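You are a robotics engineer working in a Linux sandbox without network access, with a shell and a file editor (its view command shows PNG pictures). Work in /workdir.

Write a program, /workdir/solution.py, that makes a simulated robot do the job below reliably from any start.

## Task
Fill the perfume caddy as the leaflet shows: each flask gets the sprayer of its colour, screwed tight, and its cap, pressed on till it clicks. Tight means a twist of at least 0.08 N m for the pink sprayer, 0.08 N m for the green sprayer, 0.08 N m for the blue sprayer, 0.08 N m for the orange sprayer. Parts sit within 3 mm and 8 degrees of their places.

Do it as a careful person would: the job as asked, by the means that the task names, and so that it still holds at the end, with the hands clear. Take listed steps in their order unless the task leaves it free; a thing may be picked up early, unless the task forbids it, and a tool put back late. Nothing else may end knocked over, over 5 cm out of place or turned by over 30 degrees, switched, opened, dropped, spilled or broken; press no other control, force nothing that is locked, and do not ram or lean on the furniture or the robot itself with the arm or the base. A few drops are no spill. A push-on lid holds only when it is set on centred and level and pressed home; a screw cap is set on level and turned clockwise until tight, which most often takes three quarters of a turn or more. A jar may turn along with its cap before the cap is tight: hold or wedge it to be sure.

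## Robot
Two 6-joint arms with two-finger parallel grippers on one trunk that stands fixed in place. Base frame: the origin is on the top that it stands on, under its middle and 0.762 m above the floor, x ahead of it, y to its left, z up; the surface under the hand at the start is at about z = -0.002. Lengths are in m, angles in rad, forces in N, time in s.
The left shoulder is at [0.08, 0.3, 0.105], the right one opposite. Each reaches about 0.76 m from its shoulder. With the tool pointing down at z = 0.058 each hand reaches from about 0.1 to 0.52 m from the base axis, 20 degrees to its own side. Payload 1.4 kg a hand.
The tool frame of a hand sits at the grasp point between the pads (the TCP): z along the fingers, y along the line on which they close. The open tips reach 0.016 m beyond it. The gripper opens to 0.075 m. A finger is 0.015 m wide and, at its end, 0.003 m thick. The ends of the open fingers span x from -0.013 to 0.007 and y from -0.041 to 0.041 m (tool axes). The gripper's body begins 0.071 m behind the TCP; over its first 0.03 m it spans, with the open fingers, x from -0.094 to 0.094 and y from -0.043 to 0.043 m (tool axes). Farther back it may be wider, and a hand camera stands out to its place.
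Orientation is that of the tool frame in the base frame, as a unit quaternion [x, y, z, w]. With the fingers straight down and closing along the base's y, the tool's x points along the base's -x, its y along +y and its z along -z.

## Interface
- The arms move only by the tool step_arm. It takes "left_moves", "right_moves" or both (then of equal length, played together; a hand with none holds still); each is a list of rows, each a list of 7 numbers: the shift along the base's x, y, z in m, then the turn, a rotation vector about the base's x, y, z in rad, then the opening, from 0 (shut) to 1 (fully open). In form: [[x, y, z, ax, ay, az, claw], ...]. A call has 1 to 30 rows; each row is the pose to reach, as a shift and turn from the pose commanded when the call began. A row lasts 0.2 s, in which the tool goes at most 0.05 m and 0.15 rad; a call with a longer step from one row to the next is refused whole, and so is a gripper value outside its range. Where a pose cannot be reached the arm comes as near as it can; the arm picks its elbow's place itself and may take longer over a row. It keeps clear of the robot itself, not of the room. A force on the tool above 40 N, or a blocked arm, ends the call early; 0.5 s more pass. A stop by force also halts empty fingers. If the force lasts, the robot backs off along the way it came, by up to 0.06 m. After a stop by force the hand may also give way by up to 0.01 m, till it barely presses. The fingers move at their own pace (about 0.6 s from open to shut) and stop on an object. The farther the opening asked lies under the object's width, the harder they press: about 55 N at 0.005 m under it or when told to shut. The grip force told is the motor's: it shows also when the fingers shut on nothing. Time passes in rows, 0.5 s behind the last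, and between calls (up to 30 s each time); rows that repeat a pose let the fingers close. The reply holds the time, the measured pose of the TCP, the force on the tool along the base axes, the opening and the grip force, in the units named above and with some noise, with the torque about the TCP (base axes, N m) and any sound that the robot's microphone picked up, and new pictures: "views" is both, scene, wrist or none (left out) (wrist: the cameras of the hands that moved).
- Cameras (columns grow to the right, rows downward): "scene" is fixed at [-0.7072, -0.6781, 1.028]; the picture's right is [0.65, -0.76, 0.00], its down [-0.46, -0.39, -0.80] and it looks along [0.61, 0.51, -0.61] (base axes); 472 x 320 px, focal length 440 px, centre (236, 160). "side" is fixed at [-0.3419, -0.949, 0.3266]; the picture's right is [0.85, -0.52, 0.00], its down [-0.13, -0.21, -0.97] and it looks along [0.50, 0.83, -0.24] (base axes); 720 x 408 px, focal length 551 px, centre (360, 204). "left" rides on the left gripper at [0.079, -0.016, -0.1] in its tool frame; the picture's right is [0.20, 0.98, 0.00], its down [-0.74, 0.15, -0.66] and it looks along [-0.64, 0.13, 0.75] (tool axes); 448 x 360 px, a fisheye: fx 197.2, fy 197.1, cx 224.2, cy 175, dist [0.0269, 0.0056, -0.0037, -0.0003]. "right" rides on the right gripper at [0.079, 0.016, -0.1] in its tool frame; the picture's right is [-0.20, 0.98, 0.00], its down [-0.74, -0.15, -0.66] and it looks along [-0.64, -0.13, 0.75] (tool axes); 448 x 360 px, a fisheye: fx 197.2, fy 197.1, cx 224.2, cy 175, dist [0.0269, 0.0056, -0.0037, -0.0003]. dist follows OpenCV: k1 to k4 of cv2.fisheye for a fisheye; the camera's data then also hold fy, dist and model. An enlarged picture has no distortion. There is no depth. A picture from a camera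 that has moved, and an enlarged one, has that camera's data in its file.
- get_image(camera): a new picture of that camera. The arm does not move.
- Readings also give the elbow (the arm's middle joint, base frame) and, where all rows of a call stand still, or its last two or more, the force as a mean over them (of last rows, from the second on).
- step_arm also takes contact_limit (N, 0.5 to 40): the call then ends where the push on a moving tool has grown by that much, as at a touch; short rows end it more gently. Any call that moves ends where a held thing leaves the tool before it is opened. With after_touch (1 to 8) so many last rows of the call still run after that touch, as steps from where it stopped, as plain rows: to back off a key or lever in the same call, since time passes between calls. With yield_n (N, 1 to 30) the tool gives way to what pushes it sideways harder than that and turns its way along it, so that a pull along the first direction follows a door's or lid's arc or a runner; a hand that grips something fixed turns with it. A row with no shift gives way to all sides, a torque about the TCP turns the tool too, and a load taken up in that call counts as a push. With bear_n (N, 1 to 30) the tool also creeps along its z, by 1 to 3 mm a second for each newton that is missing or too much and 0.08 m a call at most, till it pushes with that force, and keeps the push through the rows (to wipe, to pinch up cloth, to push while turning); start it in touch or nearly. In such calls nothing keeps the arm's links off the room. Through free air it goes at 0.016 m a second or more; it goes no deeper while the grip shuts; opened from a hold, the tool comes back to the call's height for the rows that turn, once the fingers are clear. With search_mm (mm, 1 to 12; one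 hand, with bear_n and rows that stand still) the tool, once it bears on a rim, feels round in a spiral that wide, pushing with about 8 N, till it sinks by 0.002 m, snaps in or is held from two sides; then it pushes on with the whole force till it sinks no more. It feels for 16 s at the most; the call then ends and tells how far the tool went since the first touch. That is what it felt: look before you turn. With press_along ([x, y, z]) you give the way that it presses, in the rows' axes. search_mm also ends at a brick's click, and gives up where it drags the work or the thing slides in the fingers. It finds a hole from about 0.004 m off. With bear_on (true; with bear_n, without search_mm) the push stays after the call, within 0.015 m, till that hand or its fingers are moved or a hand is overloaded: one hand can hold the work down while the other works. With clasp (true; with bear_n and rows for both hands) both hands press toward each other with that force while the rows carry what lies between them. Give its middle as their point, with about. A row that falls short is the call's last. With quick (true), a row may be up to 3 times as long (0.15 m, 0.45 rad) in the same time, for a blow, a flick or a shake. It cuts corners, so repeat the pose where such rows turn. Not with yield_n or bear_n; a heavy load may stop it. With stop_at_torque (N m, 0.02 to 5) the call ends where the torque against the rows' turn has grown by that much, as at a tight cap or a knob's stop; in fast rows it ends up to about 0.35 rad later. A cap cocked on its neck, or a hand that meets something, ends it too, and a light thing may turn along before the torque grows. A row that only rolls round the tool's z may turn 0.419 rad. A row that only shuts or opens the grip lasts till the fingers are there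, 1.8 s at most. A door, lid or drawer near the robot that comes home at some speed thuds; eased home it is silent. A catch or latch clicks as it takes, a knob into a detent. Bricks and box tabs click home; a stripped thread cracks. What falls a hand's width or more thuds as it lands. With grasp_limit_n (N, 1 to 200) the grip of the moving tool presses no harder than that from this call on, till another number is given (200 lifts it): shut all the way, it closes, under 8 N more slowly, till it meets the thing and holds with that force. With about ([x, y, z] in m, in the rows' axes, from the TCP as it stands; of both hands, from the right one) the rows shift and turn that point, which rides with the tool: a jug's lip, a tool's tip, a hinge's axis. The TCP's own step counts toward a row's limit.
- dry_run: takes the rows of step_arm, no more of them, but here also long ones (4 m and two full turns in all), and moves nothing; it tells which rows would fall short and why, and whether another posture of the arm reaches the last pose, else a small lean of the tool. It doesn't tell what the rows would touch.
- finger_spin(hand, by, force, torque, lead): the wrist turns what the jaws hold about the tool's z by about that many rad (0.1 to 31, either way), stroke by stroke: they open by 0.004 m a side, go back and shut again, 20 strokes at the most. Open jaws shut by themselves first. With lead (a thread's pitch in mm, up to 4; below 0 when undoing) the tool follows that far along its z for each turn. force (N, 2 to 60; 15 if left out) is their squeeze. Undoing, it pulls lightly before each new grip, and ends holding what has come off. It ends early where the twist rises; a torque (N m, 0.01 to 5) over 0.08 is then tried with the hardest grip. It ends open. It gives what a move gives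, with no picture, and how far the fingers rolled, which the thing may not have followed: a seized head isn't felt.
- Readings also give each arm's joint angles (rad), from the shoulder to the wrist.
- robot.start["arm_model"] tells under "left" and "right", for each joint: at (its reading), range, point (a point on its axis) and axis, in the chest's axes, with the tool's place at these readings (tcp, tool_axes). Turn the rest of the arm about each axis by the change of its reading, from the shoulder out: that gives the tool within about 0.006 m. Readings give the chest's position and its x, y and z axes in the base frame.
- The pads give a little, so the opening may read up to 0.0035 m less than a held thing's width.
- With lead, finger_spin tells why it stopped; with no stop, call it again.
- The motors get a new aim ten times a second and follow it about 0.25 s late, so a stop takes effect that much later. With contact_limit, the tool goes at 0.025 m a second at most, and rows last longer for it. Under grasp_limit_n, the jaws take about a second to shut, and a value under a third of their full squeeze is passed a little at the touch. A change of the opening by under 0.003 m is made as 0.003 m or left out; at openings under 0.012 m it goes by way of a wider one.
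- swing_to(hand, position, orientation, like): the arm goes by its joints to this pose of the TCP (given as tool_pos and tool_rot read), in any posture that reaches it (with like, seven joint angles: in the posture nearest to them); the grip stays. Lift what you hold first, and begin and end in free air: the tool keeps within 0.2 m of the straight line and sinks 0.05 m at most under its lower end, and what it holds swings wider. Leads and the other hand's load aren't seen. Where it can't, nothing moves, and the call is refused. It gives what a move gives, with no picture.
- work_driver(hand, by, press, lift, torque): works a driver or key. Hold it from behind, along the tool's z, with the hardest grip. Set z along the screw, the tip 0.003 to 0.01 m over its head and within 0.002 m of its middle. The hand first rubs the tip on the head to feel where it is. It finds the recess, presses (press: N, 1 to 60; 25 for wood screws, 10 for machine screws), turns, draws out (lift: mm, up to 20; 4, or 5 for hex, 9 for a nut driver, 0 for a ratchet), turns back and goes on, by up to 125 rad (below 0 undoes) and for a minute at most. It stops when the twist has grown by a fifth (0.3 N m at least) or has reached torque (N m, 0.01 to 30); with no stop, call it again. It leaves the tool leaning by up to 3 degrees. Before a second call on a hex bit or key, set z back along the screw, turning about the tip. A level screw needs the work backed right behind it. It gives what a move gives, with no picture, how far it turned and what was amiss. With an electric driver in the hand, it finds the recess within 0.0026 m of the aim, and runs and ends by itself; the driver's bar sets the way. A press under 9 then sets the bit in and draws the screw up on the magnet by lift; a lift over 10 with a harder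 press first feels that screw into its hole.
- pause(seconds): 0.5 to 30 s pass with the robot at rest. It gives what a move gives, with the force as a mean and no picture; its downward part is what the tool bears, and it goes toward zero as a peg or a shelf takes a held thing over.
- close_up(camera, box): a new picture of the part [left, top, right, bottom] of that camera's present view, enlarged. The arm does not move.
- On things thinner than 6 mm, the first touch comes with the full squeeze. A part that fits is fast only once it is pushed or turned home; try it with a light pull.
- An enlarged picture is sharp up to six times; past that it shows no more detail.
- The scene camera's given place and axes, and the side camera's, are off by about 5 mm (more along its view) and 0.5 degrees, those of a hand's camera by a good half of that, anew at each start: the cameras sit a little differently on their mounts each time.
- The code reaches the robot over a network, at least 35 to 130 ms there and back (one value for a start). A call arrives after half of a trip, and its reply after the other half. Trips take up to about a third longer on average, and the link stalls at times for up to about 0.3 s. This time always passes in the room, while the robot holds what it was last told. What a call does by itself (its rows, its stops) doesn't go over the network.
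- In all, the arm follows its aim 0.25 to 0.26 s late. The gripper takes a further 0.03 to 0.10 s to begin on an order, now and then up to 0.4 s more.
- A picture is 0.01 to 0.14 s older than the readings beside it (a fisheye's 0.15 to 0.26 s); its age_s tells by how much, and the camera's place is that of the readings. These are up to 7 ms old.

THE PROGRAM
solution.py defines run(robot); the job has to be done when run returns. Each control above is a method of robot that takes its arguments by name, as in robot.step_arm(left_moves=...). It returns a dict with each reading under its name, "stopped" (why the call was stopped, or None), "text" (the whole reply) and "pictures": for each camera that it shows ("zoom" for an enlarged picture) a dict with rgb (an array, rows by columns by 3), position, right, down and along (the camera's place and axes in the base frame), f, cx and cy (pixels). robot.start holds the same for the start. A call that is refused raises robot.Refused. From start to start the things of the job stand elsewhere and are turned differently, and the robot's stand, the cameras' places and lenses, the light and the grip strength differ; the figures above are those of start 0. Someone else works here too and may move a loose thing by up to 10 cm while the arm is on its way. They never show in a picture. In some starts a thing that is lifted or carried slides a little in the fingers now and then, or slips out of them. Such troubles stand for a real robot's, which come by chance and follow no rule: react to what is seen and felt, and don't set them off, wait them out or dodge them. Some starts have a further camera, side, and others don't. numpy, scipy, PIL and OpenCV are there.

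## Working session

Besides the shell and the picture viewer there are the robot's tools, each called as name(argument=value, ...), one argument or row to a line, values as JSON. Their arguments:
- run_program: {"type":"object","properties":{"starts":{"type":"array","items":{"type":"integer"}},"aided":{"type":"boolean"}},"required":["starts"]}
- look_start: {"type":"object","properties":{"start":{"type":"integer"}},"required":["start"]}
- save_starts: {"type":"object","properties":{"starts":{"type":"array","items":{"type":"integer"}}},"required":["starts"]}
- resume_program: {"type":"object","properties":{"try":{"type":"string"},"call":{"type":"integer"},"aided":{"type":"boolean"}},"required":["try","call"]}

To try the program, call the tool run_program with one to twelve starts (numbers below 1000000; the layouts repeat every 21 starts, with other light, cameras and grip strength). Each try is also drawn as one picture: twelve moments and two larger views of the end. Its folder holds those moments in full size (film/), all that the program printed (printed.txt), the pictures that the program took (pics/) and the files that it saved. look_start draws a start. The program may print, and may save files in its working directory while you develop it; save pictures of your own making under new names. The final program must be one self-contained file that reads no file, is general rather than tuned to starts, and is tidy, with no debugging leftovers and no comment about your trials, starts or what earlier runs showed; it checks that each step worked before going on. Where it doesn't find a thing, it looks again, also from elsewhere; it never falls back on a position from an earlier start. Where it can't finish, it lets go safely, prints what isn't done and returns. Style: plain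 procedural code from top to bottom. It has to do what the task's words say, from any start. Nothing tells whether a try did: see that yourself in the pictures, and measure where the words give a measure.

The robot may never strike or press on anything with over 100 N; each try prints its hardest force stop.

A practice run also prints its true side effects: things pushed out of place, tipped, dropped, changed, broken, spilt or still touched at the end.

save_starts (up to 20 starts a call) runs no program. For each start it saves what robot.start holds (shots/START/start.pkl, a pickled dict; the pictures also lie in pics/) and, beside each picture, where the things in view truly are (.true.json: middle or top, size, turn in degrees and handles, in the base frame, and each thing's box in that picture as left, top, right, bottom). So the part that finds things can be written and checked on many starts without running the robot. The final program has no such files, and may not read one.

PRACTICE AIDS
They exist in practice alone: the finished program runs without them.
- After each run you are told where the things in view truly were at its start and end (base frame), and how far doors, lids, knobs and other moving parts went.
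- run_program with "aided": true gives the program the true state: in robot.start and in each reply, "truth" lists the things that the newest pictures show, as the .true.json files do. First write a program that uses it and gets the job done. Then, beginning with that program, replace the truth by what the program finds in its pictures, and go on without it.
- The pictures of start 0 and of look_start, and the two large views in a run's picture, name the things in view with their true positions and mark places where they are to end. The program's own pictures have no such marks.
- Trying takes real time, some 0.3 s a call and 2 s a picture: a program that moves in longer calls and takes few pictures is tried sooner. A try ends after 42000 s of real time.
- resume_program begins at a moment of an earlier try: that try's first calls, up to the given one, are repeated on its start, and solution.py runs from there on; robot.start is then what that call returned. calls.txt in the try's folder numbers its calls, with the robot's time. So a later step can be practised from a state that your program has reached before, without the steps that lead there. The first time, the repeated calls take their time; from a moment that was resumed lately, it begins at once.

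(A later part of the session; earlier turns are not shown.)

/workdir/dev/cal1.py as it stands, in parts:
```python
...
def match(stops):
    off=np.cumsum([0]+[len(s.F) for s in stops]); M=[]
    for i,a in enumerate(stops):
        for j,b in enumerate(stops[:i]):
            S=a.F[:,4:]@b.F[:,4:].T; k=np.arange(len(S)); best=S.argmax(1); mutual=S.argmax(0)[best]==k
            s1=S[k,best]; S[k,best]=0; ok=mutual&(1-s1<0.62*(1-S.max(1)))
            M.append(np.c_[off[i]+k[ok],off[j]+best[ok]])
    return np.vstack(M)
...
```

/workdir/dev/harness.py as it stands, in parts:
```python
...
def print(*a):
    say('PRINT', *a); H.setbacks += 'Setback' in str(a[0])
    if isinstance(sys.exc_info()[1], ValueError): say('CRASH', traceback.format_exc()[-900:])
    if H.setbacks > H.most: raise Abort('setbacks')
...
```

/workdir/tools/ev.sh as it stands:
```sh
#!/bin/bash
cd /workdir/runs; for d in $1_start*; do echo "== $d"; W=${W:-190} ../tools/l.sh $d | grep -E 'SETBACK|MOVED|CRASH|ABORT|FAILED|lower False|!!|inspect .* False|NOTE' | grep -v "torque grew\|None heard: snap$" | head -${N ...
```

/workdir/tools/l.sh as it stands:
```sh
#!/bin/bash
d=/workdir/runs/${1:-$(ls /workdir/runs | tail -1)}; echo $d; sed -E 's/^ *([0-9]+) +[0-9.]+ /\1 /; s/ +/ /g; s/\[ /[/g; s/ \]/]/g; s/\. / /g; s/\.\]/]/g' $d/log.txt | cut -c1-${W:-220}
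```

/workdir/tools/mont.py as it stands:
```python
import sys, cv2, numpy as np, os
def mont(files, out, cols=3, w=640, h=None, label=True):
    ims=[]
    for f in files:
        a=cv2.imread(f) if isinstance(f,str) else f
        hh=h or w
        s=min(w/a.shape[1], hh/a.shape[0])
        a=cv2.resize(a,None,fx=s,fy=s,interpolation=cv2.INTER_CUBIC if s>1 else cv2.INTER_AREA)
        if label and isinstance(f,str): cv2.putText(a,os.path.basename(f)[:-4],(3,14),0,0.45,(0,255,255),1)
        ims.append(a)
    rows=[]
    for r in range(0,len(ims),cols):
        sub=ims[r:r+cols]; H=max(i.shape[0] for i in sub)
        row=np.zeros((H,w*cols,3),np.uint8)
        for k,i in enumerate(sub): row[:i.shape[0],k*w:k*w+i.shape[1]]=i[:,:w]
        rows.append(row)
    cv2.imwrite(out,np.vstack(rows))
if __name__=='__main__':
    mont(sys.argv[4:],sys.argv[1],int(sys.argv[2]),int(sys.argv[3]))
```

```bash
cd /workdir; N=24 tools/ev.sh 031
```

```text
== 031_start1
== 031_start10
828 lower False [0.4 2.1 2.8][1.6 0.1 -0.1]
852 lower False [1 3.1 3.3][1.9 -0.4 0.2]
876 lower False [1.1 3.1 3][1.7 -0.4 -0.3]
929 MOVED orange sprayer since 928 [64.2 0.1 34.5] tilt 1 -> TRUE@929 [62.2 0.2 32.5] tilt 0 yaw -67.0
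== 031_start3
501 MOVED green cap since 500 [-431.8 67.5 -14.5] tilt 0 -> TRUE@501 [-420.1 52.3 42.5] tilt 1 yaw 90.0
502 MOVED green cap since 501 [-420.1 52.3 42.5] tilt 1 -> TRUE@502 [-320.2 92.3 144.5] tilt 42 yaw 74.0
503 MOVED green cap since 502 [-320.2 92.3 144.5] tilt 42 -> TRUE@503 [-119.1 45.4 175.5] tilt 83 yaw 91.0
504 MOVED green cap since 503 [-119.1 45.4 175.5] tilt 83 -> TRUE@504 [-60.1 -3.8 169.5] tilt 90 yaw 106.0
513 MOVED green cap since 512 [-60.1 -3.8 169.5] tilt 90 -> TRUE@513 [-59.1 -4.8 162.5] tilt 90 yaw 106.0
516 MOVED green cap since 515 [-59.1 -4.8 161.5] tilt 90 -> TRUE@516 [-58.1 -3.9 156.5] tilt 90 yaw 107.0
517 MOVED green cap since 516 [-58.1 -3.9 156.5] tilt 90 -> TRUE@517 [-59.1 -4.8 144.5] tilt 90 yaw 107.0
519 MOVED green cap since 518 [-59.1 -4.8 142.5] tilt 90 -> TRUE@519 [-59.1 -4.8 131.5] tilt 90 yaw 107.0
520 MOVED green cap since 519 [-59.1 -4.8 131.5] tilt 90 -> TRUE@520 [-60.1 -4.8 124.5] tilt 90 yaw 107.0
521 MOVED green cap since 520 [-60.1 -4.8 124.5] tilt 90 -> TRUE@521 [-60.1 -4.8 114.5] tilt 90 yaw 107.0
522 MOVED green cap since 521 [-60.1 -4.8 114.5] tilt 90 -> TRUE@522 [-59.1 -4.8 106.5] tilt 90 yaw 108.0
523 MOVED green cap since 522 [-59.1 -4.8 106.5] tilt 90 -> TRUE@523 [31.3 -136.6 -16.5] tilt 100 yaw 80.0
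524 MOVED green cap since 523 [31.3 -136.6 -16.5] tilt 100 -> TRUE@524 [116.5 -178.3 -22.5] tilt 90 yaw 75.0
916 inspect green cap False 0.05 [-424.3 62.4 -10.6] tilt 174.2 head 156 mid [-424.3 62.4 -10.8] TRUE@916 [116.5 -178.3 -22.5] tilt 90 yaw 75.0
944 inspect green cap False 0.14 [303.9 106 -16.6] tilt 165.5 head -69 mid [303.9 105.9 -16.8] TRUE@944 [116.5 -178.3 -22.5] tilt 90 yaw 75.0
1156 SETBACK in take : no way to take the green cap
1174 NOTE check_rig [0 0 0][0 0 0] [-0 -0 0][-0 -0 -0] TRUE@1174 [0 0 -10.5] tilt 0 yaw -89.0
1187 SETBACK in take : no way to take the green cap
1206 NOTE check_rig [0 0 0][0 0 0] [-0 -0 0][-0 -0 -0] TRUE@1206 [0 0 -10.5] tilt 0 yaw -89.0
1219 SETBACK in take : no way to take the green cap
1237 NOTE check_rig [0 0 0][0 0 0] [-0 -0 0][-0 -0 -0] TRUE@1237 [0 0 -10.5] tilt 0 yaw -89.0
1253 SETBACK in take : no way to take the green cap
1270 NOTE check_rig [0 0 0][0 0 0] [-0 -0 0][-0 -0 -0] TRUE@1270 [0 0 -10.5] tilt 0 yaw -89.0
1290 SETBACK in take : no way to take the green cap
== 031_start5
865 MOVED orange sprayer since 864 [62.3 -0.2 32.5] tilt 0 -> TRUE@865 [64.5 -2 33.5] tilt 2 yaw -155.0
866 MOVED orange sprayer since 865 [64.5 -2 33.5] tilt 2 -> TRUE@866 [62.5 -2.2 31.5] tilt 2 yaw 69.0
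== 031_start7
282 MOVED orange cap since 281 [331.3 154 -20.5] tilt 0 -> TRUE@282 [396.3 179.2 -20.5] tilt 0 yaw -25.0
760 inspect orange sprayer False 0.22 [-481.7 216.6 24.5] tilt 7.3 head 86 mid [-480.7 214.9 8.6] TRUE@760 [-60.1 108.7 -17.5] tilt 90 yaw 103.0
775 inspect orange sprayer False 0.30 [73.8 88.4 2.5] tilt 3.7 head 79 mid [73.9 89.5 -13.4] TRUE@775 [-60.1 108.7 -17.5] tilt 90 yaw 103.0
801 inspect orange cap False 0.08 [341.9 154.9 -14.8] tilt 28.5 head 17 mid [342 154.9 -14.6] TRUE@801 [396.3 179.2 -20.5] tilt 0 yaw -25.0
817 inspect orange cap False 0.30 [-259.1 191.1 -17.7] tilt 89.8 head -1 mid [-258.9 191.1 -17.7] TRUE@817 [396.3 179.2 -20.5] tilt 0 yaw -25.0
1188 inspect orange cap False 0.20 [-58.5 117.7 -17.6] tilt 118.1 head 100 mid [-58.5 117.9 -17.7] TRUE@1188 [396.3 179.2 -20.5] tilt 0 yaw -25.0
== 031_start8
297 !! step_arm stopped in row 8 (right hand): the held thing left the tool; the commanded pose is now the measured one stopped in row 8 (right hand): the held thing left the tool; the comma
297 SETBACK in take : the orange flask didn't come up with the hand
316 NOTE check_rig [0 0 0][0 0 0] [-0 0 0][0 -0 -0] TRUE@316 [0 0 -10.5] tilt 0 yaw -88.0
325 inspect orange flask False 0.10 [217.6 110.7 68.1] tilt 10.3 head 62 mid [217.6 110.7 68.1] TRUE@325 [244.9 181 -19.5] tilt 90 yaw -159.0
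850 MOVED dropper since 849 [-64.7 143.5 -1.5] tilt 0 -> TRUE@850 [-65.9 164.6 -11.5] tilt 38 yaw 28.0
1064 inspect dropper False 0.22 [-67.5 155.6 -0.9] tilt 8.3 head 133 mid [-67.5 155.7 -0.4] TRUE@1064 [-65.9 164.6 -11.5] tilt 38 yaw 28.0
1081 inspect dropper False 0.33 [-183.3 196.9 -19.1] tilt 93.4 head 38 mid [-182.9 197.2 -19.2] TRUE@1081 [-65.9 164.6 -11.5] tilt 38 yaw 28.0
1092 inspect dropper False 0.21 [-483.1 218.6 -1.4] tilt 6.6 head 85 mid [-483 218.7 -0.9] TRUE@1092 [-65.9 164.6 -11.5] tilt 38 yaw 28.0
1124 inspect dropper False 0.16 [183.5 -207 -25.4] tilt 81.8 head 121 mid [183.3 -206.6 -25.3] TRUE@1124 [-65.9 164.6 -11.5] tilt 38 yaw 28.0
1359 SETBACK in take : no way to take the dropper
1375 NOTE check_rig [0 0 0][0 0 0] [-0 -0 0][0 -0 -0] TRUE@1375 [0 0 -10.5] tilt 0 yaw -88.0
1386 SETBACK in take : no way to take the dropper
1403 NOTE check_rig [0 0 0][0 0 0] [-0 -0 0][0 -0 -0] TRUE@1403 [0 0 -10.5] tilt 0 yaw -88.0
1414 SETBACK in take : no way to take the dropper
1431 NOTE check_rig [0 0 0][0 0 0] [-0 -0 0][0 -0 -0] TRUE@1431 [0 0 -10.5] tilt 0 yaw -88.0
1440 SETBACK in take : no way to take the dropper
1457 NOTE check_rig [0 0 0][0 0 0] [-0 -0 0][0 -0 -0] TRUE@1457 [0 0 -10.5] tilt 0 yaw -88.0
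1467 SETBACK in take : no way to take the dropper
1484 NOTE check_rig [0 0 0][0 0 0] [-0 -0 0][0 -0 -0] TRUE@1484 [0 0 -10.5] tilt 0 yaw -88.0
1494 SETBACK in take : no way to take the dropper
1509 NOTE check_rig [0 0 0][0 0 0] [-0 -0 0][0 -0 -0] TRUE@1509 [0 0 -10.5] tilt 0 yaw -88.0
1520 SETBACK in take : no way to take the dropper
```

```bash
cd /workdir && tools/l.sh 031_start3 | awk '$1<130 || ($1>=455 && $1<=560)' | grep -v "straight\|home_in\| look \|MOVED\|path" | cut -c1-200; ls runs/031_start3/v0[45]*
```

```text
/workdir/runs/031_start3
458 !! step_arm stopped in row 4 (right hand): the torque grew by the amount asked; the commanded pose is now the measured one stopped in row 4 (right hand): the torque grew by the amount asked; the c
459 twist 0.38 0.38 facing 140
464 !! step_arm stopped in row 4 (right hand): the torque grew by the amount asked; the commanded pose is now the measured one stopped in row 4 (right hand): the torque grew by the amount asked; the c
465 twist 0.40 0.45 facing 139
477 inspect pink sprayer True 0.53 [-116.9 -0.1 44.3] tilt 0.3 head 87 mid [-116.9 -0.2 28.3] TRUE@477 [-118 0.3 27.5] tilt 0 yaw -107.0
477 DONE pink sprayer
477 CHECKPOINT green sprayer
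488 inspect green sprayer True 0.57 [-377.5 49.4 -17.3] tilt 90.2 head 159 mid [-362.5 43.7 -17.3] TRUE@488 [-363.2 44.2 -17.5] tilt 90 yaw 160.0
488 pick left worth -10 w22 h1 d4 lean 28 skew 2 slant -17 pitch -62 swivel 0
494 refine take green sprayer 0.64 [-0.1 -0.1 -0][0 -0 -0]
501 took green sprayer w 21.1 grip [2.8 0 12.4] pitch -61.9 side -0.0
512 check_grip w 21.1 grip [2.5 0.1 12.2] pitch -62.1 side -0.1 like 0.54 views 2 mid [-57.7 -1.3 97.8] TRUE@512 [-59 -0.8 96.5] tilt 0 yaw 107.0
512 refine set_in green flask 0.52 [-0.2 -0.2 0][-0 -0 0]
522 lower True [-0 -0.3 -0.1][0.4 -0.1 -0.3]
536 inspect green sprayer True 0.49 [-57.6 -0.7 50.5] tilt 0.8 head 109 mid [-57.3 -0.7 34.5] TRUE@536 [-59 0.2 33.5] tilt 0 yaw 107.0
542 refine screw green sprayer 0.44 [0.3 -0.3 -0][0 -0 -0]
runs/031_start3/v0405_insp_pink_sprayer.jpg
runs/031_start3/v0477_insp_pink_sprayer.jpg
runs/031_start3/v0488_insp_green_sprayer.jpg
runs/031_start3/v0494_hover_green_sprayer.jpg
runs/031_start3/v0512_grip_green_sprayer.jpg
runs/031_start3/v0536_insp_green_sprayer.jpg
```

```bash
cd /workdir && tools/l.sh 031_start8 | awk '($1>=285 && $1<=299) || ($1>=825 && $1<=856) || ($1>1340 && $1<1360)' | grep -v " look \|path" | cut -c1-200; tools/l.sh 031_start8 | head -20 | grep dropper; ls runs/031_start8/v08[2-6]* runs/031_start8/v13*
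```

```text
285 inspect orange flask True 0.47 [217.7 107.2 5.6] tilt 0.3 head 154 mid [217.7 107.2 5.6] TRUE@285 [218.1 106 6.5] tilt 0 yaw 66.0
285 pick right worth -1 w28 h10 d6 lean -8 skew 0 slant 2 pitch -8 swivel 0
290 refine take orange flask 0.39 [0 -0.1 -0][-0 0 -0]
291 straight r [217.8 107.5 44.7] miss [0.5 -0.6 0.6][-0.1 -0.2 0.1] F [-2.5 1.4 0.7] w 37.8
292 straight r [217.6 106.8 26.9] miss [0.1 -1.1 1][-0.1 -0.1 0.1] F [-0.1 -0.7 1.8] w 37.8
295 home_in [-0.5 -0.9 -0.4][-0.1 0.1 -0]
297 !! step_arm stopped in row 8 (right hand): the held thing left the tool; the commanded pose is now the measured one stopped in row 8 (right hand): the held thing left the tool; the commanded pose 
297 straight r [218.4 109.2 89.8] miss [-1 -0.1 -1.8][0.1 0.2 -0.2] F [1.4 -0.4 -2] w 15.7
297 SETBACK in take : the orange flask didn't come up with the hand
297 PRINT Setback: the orange flask didn't come up with the hand.
297 CHECKPOINT orange flask
825 inspect blue sprayer True 0.52 [3.2 -0.2 44] tilt 0.8 head 88 mid [3.4 -0.3 28] TRUE@825 [3 -0.1 28.5] tilt 0 yaw -114.0
825 DONE blue sprayer
825 CHECKPOINT orange sprayer
834 inspect orange sprayer True 0.60 [-92.1 129.3 -17.7] tilt 90.1 head 13 mid [-107.7 125.8 -17.6] TRUE@834 [-107.4 127.1 -17.5] tilt 90 yaw 14.0
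834 pick left worth -27 w3 h-51 d4 lean -49 skew -1 slant 4 pitch -140 swivel 0
844 refine take orange sprayer 0.48 [0.3 0.3 0][-0 -0 0.1]
845 straight l [-148.9 114.9 11.8] miss [0.6 0 0.6][0 -0 -0.1] F [0.7 0.6 2.5] w 12.4
846 straight l [-150.5 115.9 -7.3] miss [0.8 -0.4 1.3][0.2 0 -0] F [0.3 -0.2 2.7] w 12.4
848 home_in [0.3 -0.3 -0.6][-0 -0.1 -0.1]
850 MOVED dropper since 849 [-64.7 143.5 -1.5] tilt 0 -> TRUE@850 [-65.9 164.6 -11.5] tilt 38 yaw 28.0
850 straight l [-145 112.4 59.8] miss [-0.8 1.7 -3.4][0.3 0.4 0.1] F [0.3 1 -3.1] w 2.0
850 took orange sprayer w 2.0 grip [-34 0 50.7] pitch -139.6 side 0.0
850 stopover -7 [-254.5 -55.7 -16.1] tilt 97.6 head -10
855 check_grip w 1.8 grip [-33.4 0.3 51.1] pitch -141.1 side 2.2 like 0.55 views 1 mid [-270.4 -51.4 27.7] TRUE@855 [-272 -48.9 27.5] tilt 99 yaw -8.0
856 straight l [-312.7 -45.2 9.7] miss [0.6 0.5 -0.7][0.2 0.2 -0] F [0.3 -0.4 1.4] w 1.8
1348 inspect funnel True 0.57 [120.1 -19.5 17.7] tilt 0.1 head 89 mid [120.1 -19.5 17.7] TRUE@1348 [120.3 -20.5 18.5] tilt 0 yaw -41.0
1348 DONE funnel
1348 CHECKPOINT dropper
1359 inspect dropper True 0.53 [-65.9 163.5 -11.5] tilt 38.5 head 94 mid [-65.9 163.9 -11.1] TRUE@1359 [-65.9 164.6 -11.5] tilt 38 yaw 28.0
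1359 pick right worth -84 w17 h4 d4 lean -48 skew 5 slant -12 pitch -87 swivel 0
1359 SETBACK in take : no way to take the dropper
1359 PRINT Setback: no way to take the dropper.
1359 CHECKPOINT dropper
134 dropper [-65.1 143.1 -1.2] tilt 0.1 head 84 mid [-65.1 143.1 -0.7] TRUE@134 [-64.7 143.5 -1.5] tilt 0 yaw 25.0
runs/031_start8/v0825_insp_blue_sprayer.jpg
runs/031_start8/v0834_insp_orange_sprayer.jpg
runs/031_start8/v0844_hover_orange_sprayer.jpg
runs/031_start8/v0855_grip_orange_sprayer.jpg
runs/031_start8/v0868_insp_orange_sprayer.jpg
runs/031_start8/v1318_insp_funnel.jpg
runs/031_start8/v1324_hover_funnel.jpg
runs/031_start8/v1334_grip_funnel.jpg
runs/031_start8/v1348_insp_funnel.jpg
runs/031_start8/v1359_insp_dropper.jpg
runs/031_start8/v1386_insp_dropper.jpg
```

```bash
cd /workdir && python3 tools/mont.py /tmp/m.png 2 700 runs/031_start3/v0488* runs/031_start3/v0512* runs/031_start8/v0834* runs/031_start8/v1359*
```

```text
(no output)
```

View /tmp/m.png

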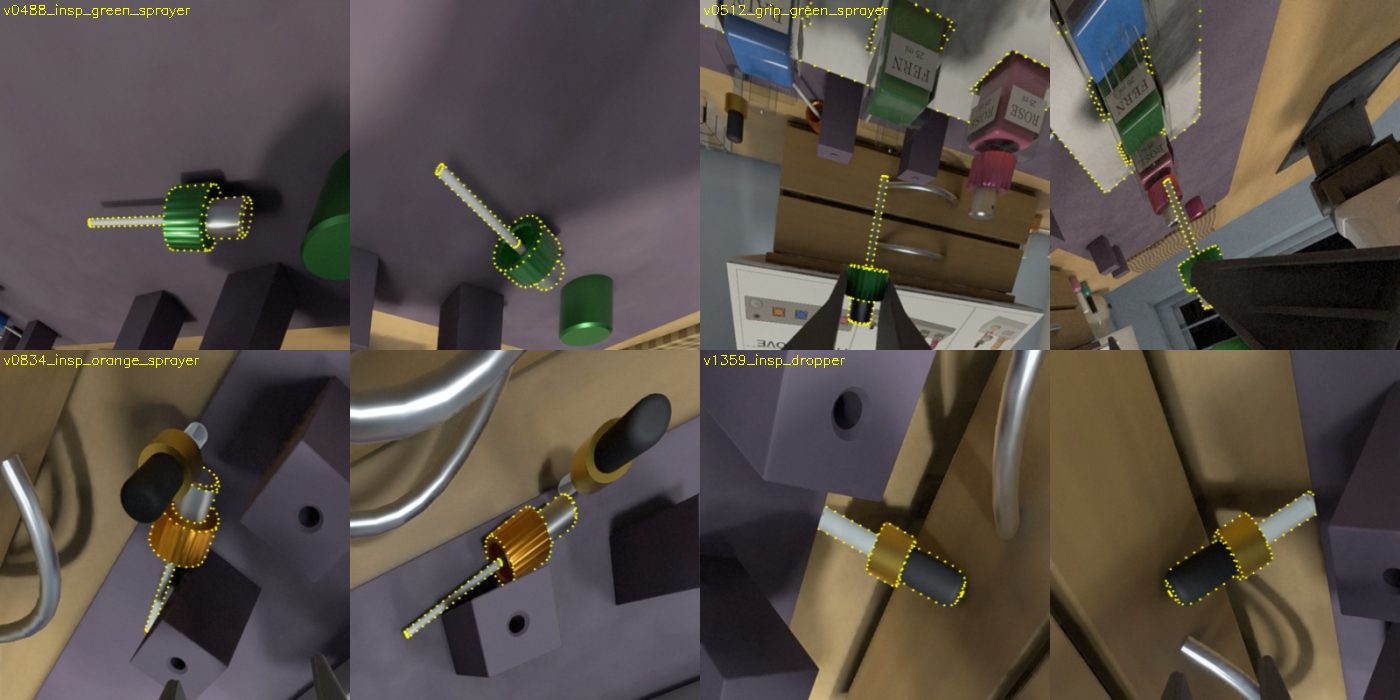

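```bash
cd /workdir && tools/l.sh 031_start10 | awk '($1>=795 && $1<=935)' | grep -v "path" | cut -c1-175 | awk 'NR<48 || NR>76'; ls runs/031_start10/v08*
```

```text
796 look right trim [0.5 -0.5 0.6][0 -0.1 -0] 0.70/310
796 inspect orange sprayer True 0.48 [20.5 75.4 -17.6] tilt 90.0 head 2 mid [4.6 75 -17.6] TRUE@796 [4.8 74.9 -17.5] tilt 90 yaw 6.0
796 pick right worth -6 w22 h-2 d5 lean -49 skew -0 slant -3 pitch 41 swivel 0
801 look right trim [-0.4 -0.5 -0.3][0 -0 0.1] 0.73/323
801 refine take orange sprayer 0.53 [-0.5 -0.1 0.1][-0 -0 0.3]
802 straight r [27.4 74.9 11.4] miss [0.2 1.3 0.8][-0.1 -0.2 -0.4] F [-0.1 -1.3 1.6] w 31.7
803 straight r [26.2 75.1 -8.4] miss [0.2 -0 -0.2][-0.2 -0.1 -0.5] F [0.4 -0.8 1.2] w 31.7
803 home_in [0.2 -0 0.6][-0.2 -0.1 -0.5]
805 straight r [30.1 74.6 61] miss [-0.9 -1.2 -1.2][-0.1 0.1 -0.3] F [-0.7 0 -2.3] w 21.1
805 took orange sprayer w 21.1 grip [3 -0 10] pitch 41.1 side -0.0
811 look right trim [-0.3 -0.4 0.5][0.1 0.1 0] 0.72/447
816 look left trim [0.1 -0.1 -0.1][-0 -0 0] 0.66/371
816 check_grip w 21.1 grip [3.9 0.1 9.3] pitch 41.0 side 0.0 like 0.47 views 2 mid [62 -1.1 100.9] TRUE@816 [62.1 -0.8 100.5] tilt 0 yaw 173.0
816 refine set_in orange flask 0.51 [0.1 -0 0][0 0 -0]
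817 straight r [70.9 -2.7 111.5] miss [0.6 -0.7 2.3][0.1 0.1 0] F [0.6 0.5 2] w 21.1
820 home_in [0.6 -0.9 -1.6][-0 0.2 -0.3]
821 straight r [70.9 -2.7 98.5] miss [0.9 -1 -1.4][0.1 0.7 -0.3] F [-0.3 -1.6 -0.3] w 21.1
822 straight r [70.6 -2.9 89.5] miss [0.4 -1.1 -0.3][0.1 0.6 -0.3] F [-0.4 -0.6 1.3] w 21.1
823 straight r [70.4 -2.9 80.5] miss [0.7 -0.6 0.3][0.1 0.9 -0.2] F [-0.1 -0.7 1.3] w 21.1
824 straight r [70.4 -3.1 71.5] miss [0.3 0.2 0.2][0.1 0.8 -0.1] F [-0.2 0.1 1.1] w 21.1
825 straight r [70.6 -3 62.5] miss [0.3 0.3 -1.2][0.1 1 -0.1] F [-1 -0.5 3] w 21.1
826 straight r [70.8 -3 53] miss [1.7 1.2 5][0.6 0.5 -0] F [-0.3 -0.1 4.6] w 21.1
828 lower False [0.4 2.1 2.8][1.6 0.1 -0.1]
829 straight r [70.9 -2.7 118.5] miss [-1.1 0.4 -0][0.4 0.3 0.1] F [-0.1 -0.4 -3.2] w 21.1
835 look right trim [0.4 -0.4 0.5][0.1 -0.1 -0.1] 0.72/448
840 look left trim [1.3 0.9 0.5][-0.2 -0.1 0.2] 0.64/397
840 check_grip w 21.1 grip [4.1 0.3 8.8] pitch 42.8 side -0.2 like 0.49 views 2 mid [63.2 -0.9 99.9] TRUE@840 [63.1 -0.8 99.5] tilt 1 yaw 172.0
840 refine set_in orange flask 0.44 [0.1 0.1 -0][0 -0 -0]
841 straight r [70.7 -2.8 110.6] miss [-1 0.2 -1.4][-0.1 0.6 -0] F [1.4 0.2 2] w 21.1
844 home_in [0.1 -0.4 -0.5][0.2 0.4 0]
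845 straight r [70.7 -2.8 97.6] miss [-0.2 -0.5 -0.2][0.1 0.2 0.2] F [-0.3 -0.4 2] w 21.1
846 straight r [70.6 -2.7 88.6] miss [-0.7 -0.6 -0.2][0.1 0.2 0.2] F [1.1 -0.5 1.3] w 21.1
847 straight r [70.5 -2.5 79.6] miss [-0.4 -0.8 0.3][0.1 0.4 -0] F [-0.8 -0.1 1.7] w 21.1
848 straight r [70.3 -2.5 70.6] miss [0.1 -1.1 -0.2][0.1 0.4 -0.2] F [0.3 -0.3 1.4] w 21.1
849 straight r [70.1 -2.6 61.6] miss [0.6 -1 -0.3][0.1 0.4 -0.2] F [0 -1 1.5] w 21.1
850 straight r [70 -2.8 52.1] miss [1.5 0.2 5.6][0.8 -0.2 -0.3] F [-0.4 -1.5 5.6] w 21.1
852 lower False [1 3.1 3.3][1.9 -0.4 0.2]
853 straight r [70.7 -2.8 117.6] miss [-0.5 1.5 1.2][0.8 0 0.2] F [1.7 -0.4 -1.9] w 21.1
859 look right trim [0.6 -0.7 0.4][0.1 -0.1 -0] 0.72/436
864 look left trim [0.1 0.4 -0][-0.1 0 0.1] 0.61/410
864 check_grip w 21.1 grip [4.1 0.1 8.9] pitch 45.6 side 0.1 like 0.51 views 2 mid [61.5 -1.9 100.8] TRUE@864 [62 -1.8 100.5] tilt 3 yaw 173.0
864 refine set_in orange flask 0.45 [0.1 -0 -0][0 0 -0]
865 straight r [71.1 -2.5 110.3] miss [-0.4 -1.3 -1.8][-0.4 0.6 0.3] F [-0.9 1.3 2.5] w 21.1
868 home_in [0 -0.5 -1.3][0.2 0.7 -0.1]
869 straight r [71.1 -2.5 97.3] miss [1.6 -0.8 0.1][0.2 0.8 -0.4] F [0.7 -0.8 1] w 21.1
870 straight r [70.8 -3 88.3] miss [0.9 -0.7 1.3][0.2 0.9 -0.4] F [-0.4 -0.5 2.2] w 21.1
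871 straight r [70.7 -3.1 79.3] miss [0.3 -0.6 0.1][0.3 0.9 -0.3] F [-0.2 0.1 1.7] w 21.1
runs/031_start10/v0801_hover_orange_sprayer.jpg
runs/031_start10/v0816_grip_orange_sprayer.jpg
runs/031_start10/v0840_grip_orange_sprayer.jpg
runs/031_start10/v0864_grip_orange_sprayer.jpg
runs/031_start10/v0889_grip_orange_sprayer.jpg
```

```bash
cd /workdir && python3 tools/stats.py 031; for s in 1 3 5 7 8 10; do echo == $s; tools/l.sh 031_start$s | grep -E " pick .* worth -[2-9][0-9]|stopover -[12][0-9]" | head -5; done
```

```text
grip like cap                24 [0.47 0.51 0.54 0.6  0.61]
grip like dropper             5 [0.4  0.4  0.42 0.48 0.48]
grip like flask              25 [0.39 0.43 0.48 0.54 0.56]
grip like funnel              6 [0.49 0.49 0.55 0.6  0.6 ]
grip like sprayer            39 [0.41 0.42 0.5  0.56 0.61]
grip pitch cap               24 [0.   0.   0.2  0.92 4.2 ]
grip pitch dropper            5 [0.6  0.6  0.6  0.88 0.9 ]
grip pitch flask             25 [0.   0.1  0.3  0.92 1.1 ]
grip pitch funnel             6 [0.1  0.1  0.5  0.93 1.  ]
grip pitch sprayer           39 [ 0.    0.    0.7   8.48 15.7 ]
grip shift cap               24 [0.   0.23 0.52 1.46 1.53]
grip shift dropper            5 [0.22 0.28 0.57 1.1  1.11]
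grip shift flask             25 [0.14 0.16 0.64 1.28 1.36]
grip shift funnel             6 [0.37 0.42 0.63 1.05 1.16]
grip shift sprayer           39 [ 0.14  0.24  0.81  3.36 16.3 ]
home xy                     208 [0.   0.22 0.66 1.83 3.47]
home z                      208 [-6.   -2.36 -0.5   1.    2.6 ]
inspect cap                  79 [0.33 0.43 0.6  0.67 0.72]
inspect dropper              23 [0.46 0.48 0.54 0.59 0.6 ]
inspect flask                50 [0.43 0.45 0.51 0.55 0.57]
inspect funnel               18 [0.46 0.5  0.55 0.59 0.59]
inspect sprayer              88 [0.45 0.48 0.53 0.6  0.62]
look n                      852 [  1.    51.   415.   696.45 890.  ]
look support                852 [0.   0.63 0.7  0.76 0.83]
lower xy                     85 [0.1  0.22 0.54 1.6  3.29]
shift press cap              23 [0.   0.1  0.2  0.41 0.41]
shift screw sprayer          24 [0.   0.   0.22 0.53 0.7 ]
shift set_in caddy           35 [0. 0. 0. 0. 0.]
shift set_in flask           27 [0.   0.03 0.2  0.39 0.63]
shift set_in sprayer         23 [0.   0.01 0.22 0.42 0.63]
shift take cap               24 [0.   0.   0.32 0.65 2.12]
shift take dropper            5 [0.1  0.11 0.2  0.6  0.7 ]
shift take flask             26 [0.   0.1  0.34 0.7  1.42]
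shift take funnel             6 [0.14 0.16 0.54 1.03 1.14]
shift take sprayer           39 [0.   0.09 0.32 0.61 0.78]
support press cap            23 [0.42 0.43 0.48 0.55 0.56]
support screw sprayer        24 [0.41 0.42 0.44 0.46 0.47]
support set_in caddy         35 [0.53 0.58 0.68 0.75 0.76]
support set_in flask         27 [0.41 0.44 0.48 0.56 0.57]
support set_in sprayer       23 [0.31 0.39 0.45 0.49 0.51]
support take cap             24 [0.51 0.53 0.58 0.67 0.7 ]
support take dropper          5 [0.44 0.44 0.46 0.48 0.48]
support take flask           26 [0.37 0.38 0.43 0.49 0.51]
support take funnel           6 [0.49 0.49 0.55 0.63 0.64]
support take sprayer         39 [0.38 0.42 0.54 0.67 0.75]
trim                        852 [0.   0.22 0.75 1.64 3.36]
== 1
579 pick right worth -20 w22 h-2 d4 lean -14 skew -0 slant -5 pitch -105 swivel 0
728 pick left worth -43 w3 h-45 d5 lean -16 skew 6 slant -14 pitch -93 swivel 36
== 3
747 pick right worth -25 w3 h-50 d4 lean -20 skew -0 slant -30 pitch -110 swivel 0
1156 pick right worth -81 w25 h11 d4 lean 39 skew 1 slant -14 pitch -51 swivel 0
1187 pick right worth -81 w25 h11 d4 lean 40 skew 0 slant -0 pitch -51 swivel 0
1219 pick right worth -80 w25 h11 d4 lean 38 skew -0 slant -9 pitch -53 swivel 0
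1253 pick right worth -81 w25 h11 d4 lean 40 skew -1 slant -9 pitch -51 swivel 0
== 5
636 pick right worth -34 w3 h-34 d5 lean -19 skew 3 slant 25 pitch 47 swivel -39
== 7
841 pick left worth -26 w3 h-51 d4 lean -30 skew -0 slant 12 pitch -119 swivel 0
== 8
834 pick left worth -27 w3 h-51 d4 lean -49 skew -1 slant 4 pitch -140 swivel 0
1359 pick right worth -84 w17 h4 d4 lean -48 skew 5 slant -12 pitch -87 swivel 0
1386 pick right worth -84 w17 h1 d5 lean -47 skew 10 slant -21 pitch -86 swivel 0
1414 pick right worth -85 w17 h3 d5 lean -48 skew 8 slant -20 pitch -87 swivel 0
1440 pick right worth -84 w17 h3 d4 lean -48 skew 12 slant -13 pitch -87 swivel 0
== 10
636 pick right worth -34 w3 h-47 d4 lean 4 skew -2 slant -2 pitch 94 swivel 0
```

```bash
cd /workdir && cat > tools/low.py <<'E'
import sys,glob,re
for r in sys.argv[1:]:
  for d in sorted(glob.glob(f'/workdir/runs/{r}_start*')):
    L=[l.split(None,2) for l in open(d+'/log.txt') if re.match(r' *\d+ +[\d.]+ ',l)]; name=''
    for i,(c,t,x) in enumerate(L):
        if x.startswith('took'): name=' '.join(x.split()[1:3])+' p'+x.split('pitch')[1].split()[0]
        if x.startswith('lower'):
            j=i-1
            while not L[j][2].startswith('home_in'): j-=1
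            n=sum(l[2].startswith('straight') for l in L[j:i])
            if int(c)-int(L[j][0])>n or 'False' in x or n>6: print(d[14:],c,name,'extra',int(c)-int(L[j][0])-n,'n',n,re.sub(' +',' ',L[i-1][2].split('miss')[-1].strip()[:18]),re.sub(' +',' ',x.strip()[:30]))
E
python3 tools/low.py 019 028 031; sed -n 45,94p src/04_shapes.py
```

```text
019_start0 864 pink cap p-17.0 extra 2 n 2 [0.1 0.7 9.3][-0.9 lower True [ 1.3 0.4 -0. ][-0
019_start15 334 orange flask p-53.6 extra 2 n 3 [3.2 0.7 3. ][ 0.5 lower True [2.6 0.5 1. ][ 0.5 
019_start15 398 pink sprayer p44.1 extra 1 n 6 [-0. 1.5 5.7][  lower True [ 0.6 0.9 -0.2][-0
019_start2 930 green cap p-22.2 extra 2 n 2 [1.2 0.2 6.6][-0.8 lower True [2. 0.4 0.2][-0.6 
019_start4 726 blue sprayer p-61.6 extra 1 n 6 [-0.7 -3.7 4.6][- lower False [ 0.4 -3.5 2. ][-
019_start4 1063 green cap p-20.6 extra 2 n 1 [ 0.7 -2.2 4.2][- lower False [ 1.3 -2.9 12.4][-
019_start4 1080 green cap p-20.6 extra 2 n 2 [ 1.5 -1.2 1.9][- lower True [ 1.2 -1.1 -0.1][-0
019_start9 790 orange sprayer p-40.2 extra 2 n 6 [1.1 1.7 4.2][ 0.3 lower True [ 0.1 0.8 -0.6][ 0
019_start9 956 green cap p-25.1 extra 2 n 2 [2.8 0. 4.6][-0.9 lower True [ 2.7 0.2 -0.3][-0
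028_start19 330 orange flask p-57.3 extra 2 n 2 !! swing_to None lower False [ 0.6 -0.4 5.2][0
028_start19 348 orange flask p-57.3 extra 1 n 3 [0. 0.4 5.9][ 0.  lower False [-0. 0.2 3.9][ 
028_start19 934 blue sprayer p40.1 extra 2 n 6 [0.4 2.2 4.9][ 0.8 lower True [ 1.1 1.3 -0.5][ 0
031_start1 809 orange sprayer p-57.0 extra 2 n 6 [-0.5 -1.5 5. ][- lower True [ 0.1 -0.8 -0.9][-0
031_start1 987 green cap p-25.2 extra 2 n 2 [-0. -0.3 1.7][  lower True [ 0.2 -0.5 -0.3][ 0
031_start10 702 blue sprayer p42.7 extra 2 n 6 [-0.6 2.6 5.6][  lower True [ 0.6 1.2 -0.1][ 1
031_start10 828 orange sprayer p41.1 extra 2 n 6 [1.7 1.2 5. ][ 0.6 lower False [0.4 2.1 2.8][ 1.6
031_start10 852 orange sprayer p41.1 extra 2 n 6 [1.5 0.2 5.6][ 0.8 lower False [1. 3.1 3.3][ 1.9
031_start10 876 orange sprayer p41.1 extra 2 n 6 [1.3 0.5 5.4][ 0.9 lower False [1.1 3.1 3. ][ 1.7

def make_body(name, solids, pose=np.eye(4), **more):
    counts = [len(piece.samples) for piece in solids]
    corners = np.vstack([piece.corners for piece in solids])
    return Record(name=name, solids=solids, pose=pose, corners=corners, radius=norm(corners).max(),
                  samples=np.vstack([piece.samples for piece in solids]),
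                  opaque=np.repeat([piece.opaque for piece in solids], counts),
                  paints=np.repeat([PAINTS.index(piece.paint) for piece in solids], counts), **more)


def placed(body, pose):
    return Record(**{**vars(body), "pose": pose})


def edge_clouds(bodies):
    return [to_world(body.pose, np.vstack([piece.corners, piece.samples[:, 0]]))
            for body in bodies for piece in body.solids]


def flask_solids(colour):
    label = box((14.1, 14.2), (-11, 11), (-0.55, 13.45))
    return [solid(box((-14, 14), (-14, 14), (-34, 24.5)), opaque=False, spacing=0),
            solid(lathe((7.3, 24.5), (7.3, 34)), opaque=False, spacing=0),
            solid(box((-11.6, 11.6), (-11.6, 11.6), (-26.5, 17.7)), colour),
            *[solid(label @ turn(Z, k * np.pi / 2), "white") for k in range(4)]]


def sprayer_solids(colour):
    return [solid(lathe((10.9, -8), (10.9, 8)), colour),
            solid(lathe((6.5, 8), (6.5, 21), (5.5, 22), sides=16), "steel"),
            solid(lathe((1.6, -54), (1.6, -8), sides=14), "white")]


def cap_solids(colour):
    return [solid(lathe((12.55, -13.6), (12.55, 12.6), (11.3, 14)), colour),
            *[marking(lathe(rim), facing=-1) for rim in ((8.1, -13.6), (6.6, -12.3))]]


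def funnel_solids(_):
    return [solid(lathe((16, -18), (16, -8.6), (3, 5.3), sides=36), "steel"),
            solid(lathe((3.05, 5.3), (3.05, 18), sides=14))]


def dropper_solids(_):
    return [solid(lathe((8.5, -5.3), (8.5, 5.6)), "gold"),
            solid(lathe((5.7, 5.6), (6.6, 10), (6.6, 22), (5.8, 25), (4.2, 26.7), (1, 27.5), sides=16), "black"),
            solid(lathe((3.6, -26.5), (3.6, -5.3), sides=14))]


def make_part(kind, colour=None):
```

```bash
cd /workdir && cp -r src bak/src_031 && grep -n "def loadp" -A22 dev/lib.py; cat dev/plan1.py tools/par.sh tools/ed.py
```

```text
92:def loadp(s,ref=True):
93-    D=loadw(s); W=pickle.load(open(f'/workdir/data/w{s}.pkl','rb')); D.parts=all_parts(); D.ref={short(n):p for n,p in D.ref.items()}
94-    for p in D.parts: p.pose=(D.ref if ref else W['parts'])[p.name]
95-    note_clutter(D,{'ground':W['ground'],None:W['n']}); return D
96-def plan_view(D,sc=1.0,spheres=()):
97-    im=np.full((int(520*sc),int(1040*sc),3),30,np.uint8)
98-    def px(p): l=to_local(D.board.pose,p)/MM; return (np.stack([l[...,0]+620,320-l[...,1]],-1)*sc).astype(np.int32)
99-    for i,j in np.argwhere(D.clutter[...,0]): cv2.circle(im,px(to_world(D.board.pose,SPACE_LOW+CELL*np.r_[i,j,0])).tolist(),int(3*sc),(0,0,int(40+12*D.clutter[i,j].sum())),-1)
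100-    C=dict(pink=(180,100,255),green=(0,200,0),blue=(255,120,0),orange=(0,128,255),gold=(0,220,220))
101-    for b in others_than(D):
102-        for p in b.solids: cv2.polylines(im,[cv2.convexHull(px(to_world(b.pose,p.corners)))],True,C.get(p.paint,(190,190,190)),1,cv2.LINE_AA)
103-    for c,r in spheres: cv2.circle(im,px(c).tolist(),int(r*1000*sc),(255,255,0),1)
104-    return im
exec(open('/workdir/dev/lib.py').read())
for s in STARTS:
    D=loadp(s); o=[]; t=time.time(); D.arms[0].other,D.arms[1].other=D.arms[::-1]
    for p in D.parts:
        txt=''
        for it in range(3):
            k=choose_pick(D,p); a=k.arm; a.grip=invert(k.tool)@p.pose; w,sp=seating(D,a,p,a.grip[None],k.hold.width)
            c=clearance(D,a,inverse(a.base,shifted(k.tool,2*MM*Z+k.way*np.linspace(0,1,12)[:,None])),hand_balls(a,k.hold.width+.005),others_than(D,p)).min()
            txt+=' %s%.0f w%.0f c%.0f sk%.0f p%.0f/%.0f'%(a.name[0],k.worth,k.hold.width*1e3,c*1e3,k.values[4]/DEG,pitch_in_hand(k.tool,p.pose)/DEG,w[0])
            if w[0]>DETOUR-3: break
            a.held=p; a.width=k.hold.width; so=choose_stopover(D,a); a.held=None; p.pose=so.resting; txt+=' >%.0f'%so.worth
        if it or k.worth<-12: o.append(p.name+txt)
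        p.pose=seat(D,p)
    print(s,'%.0fs'%(time.time()-t),' | '.join(o).replace('sprayer','s'),flush=True)
#!/bin/bash
export OMP_NUM_THREADS=1 OPENBLAS_NUM_THREADS=1
ST=[0,1,2,3,4,5,6,7,8,9] python3 "$@" > /tmp/o1 2>&1 &
ST=[10,11,12,13,14,15,16,18,19] python3 "$@" > /tmp/o2 2>&1; wait; cat /tmp/o1 /tmp/o2
import sys
def sub(f,a,b,n=1):
    p='/workdir/'+(f if '/' in f else [x for x in __import__('glob').glob('src/*.py',root_dir='/workdir') if x.startswith('src/'+f)][0]); s=open(p).read()
    if s.count(a)!=n: print('!! COUNT',s.count(a),f,a[:70]); return
    open(p,'w').write(s.replace(a,b))
def func(f,name,new):
    import re
    p='/workdir/'+[x for x in __import__('glob').glob('src/*.py',root_dir='/workdir') if x.startswith('src/'+f)][0]; s=open(p).read()
    m=re.search(r'^def %s\(.*?(?=^\S|\Z)'%name,s[:],re.S|re.M)
    m=re.compile(r'^def %s\(.*?\n(?=\n\n\S|\Z)'%name,re.S|re.M).search(s)
    if not m: print('!! NO FUNC',name); return
    new=new.strip('\n')
    open(p,'w').write(s[:m.start()]+new+'\n'+s[m.end():] if new else s[:m.start()-2]+s[m.end():])
```

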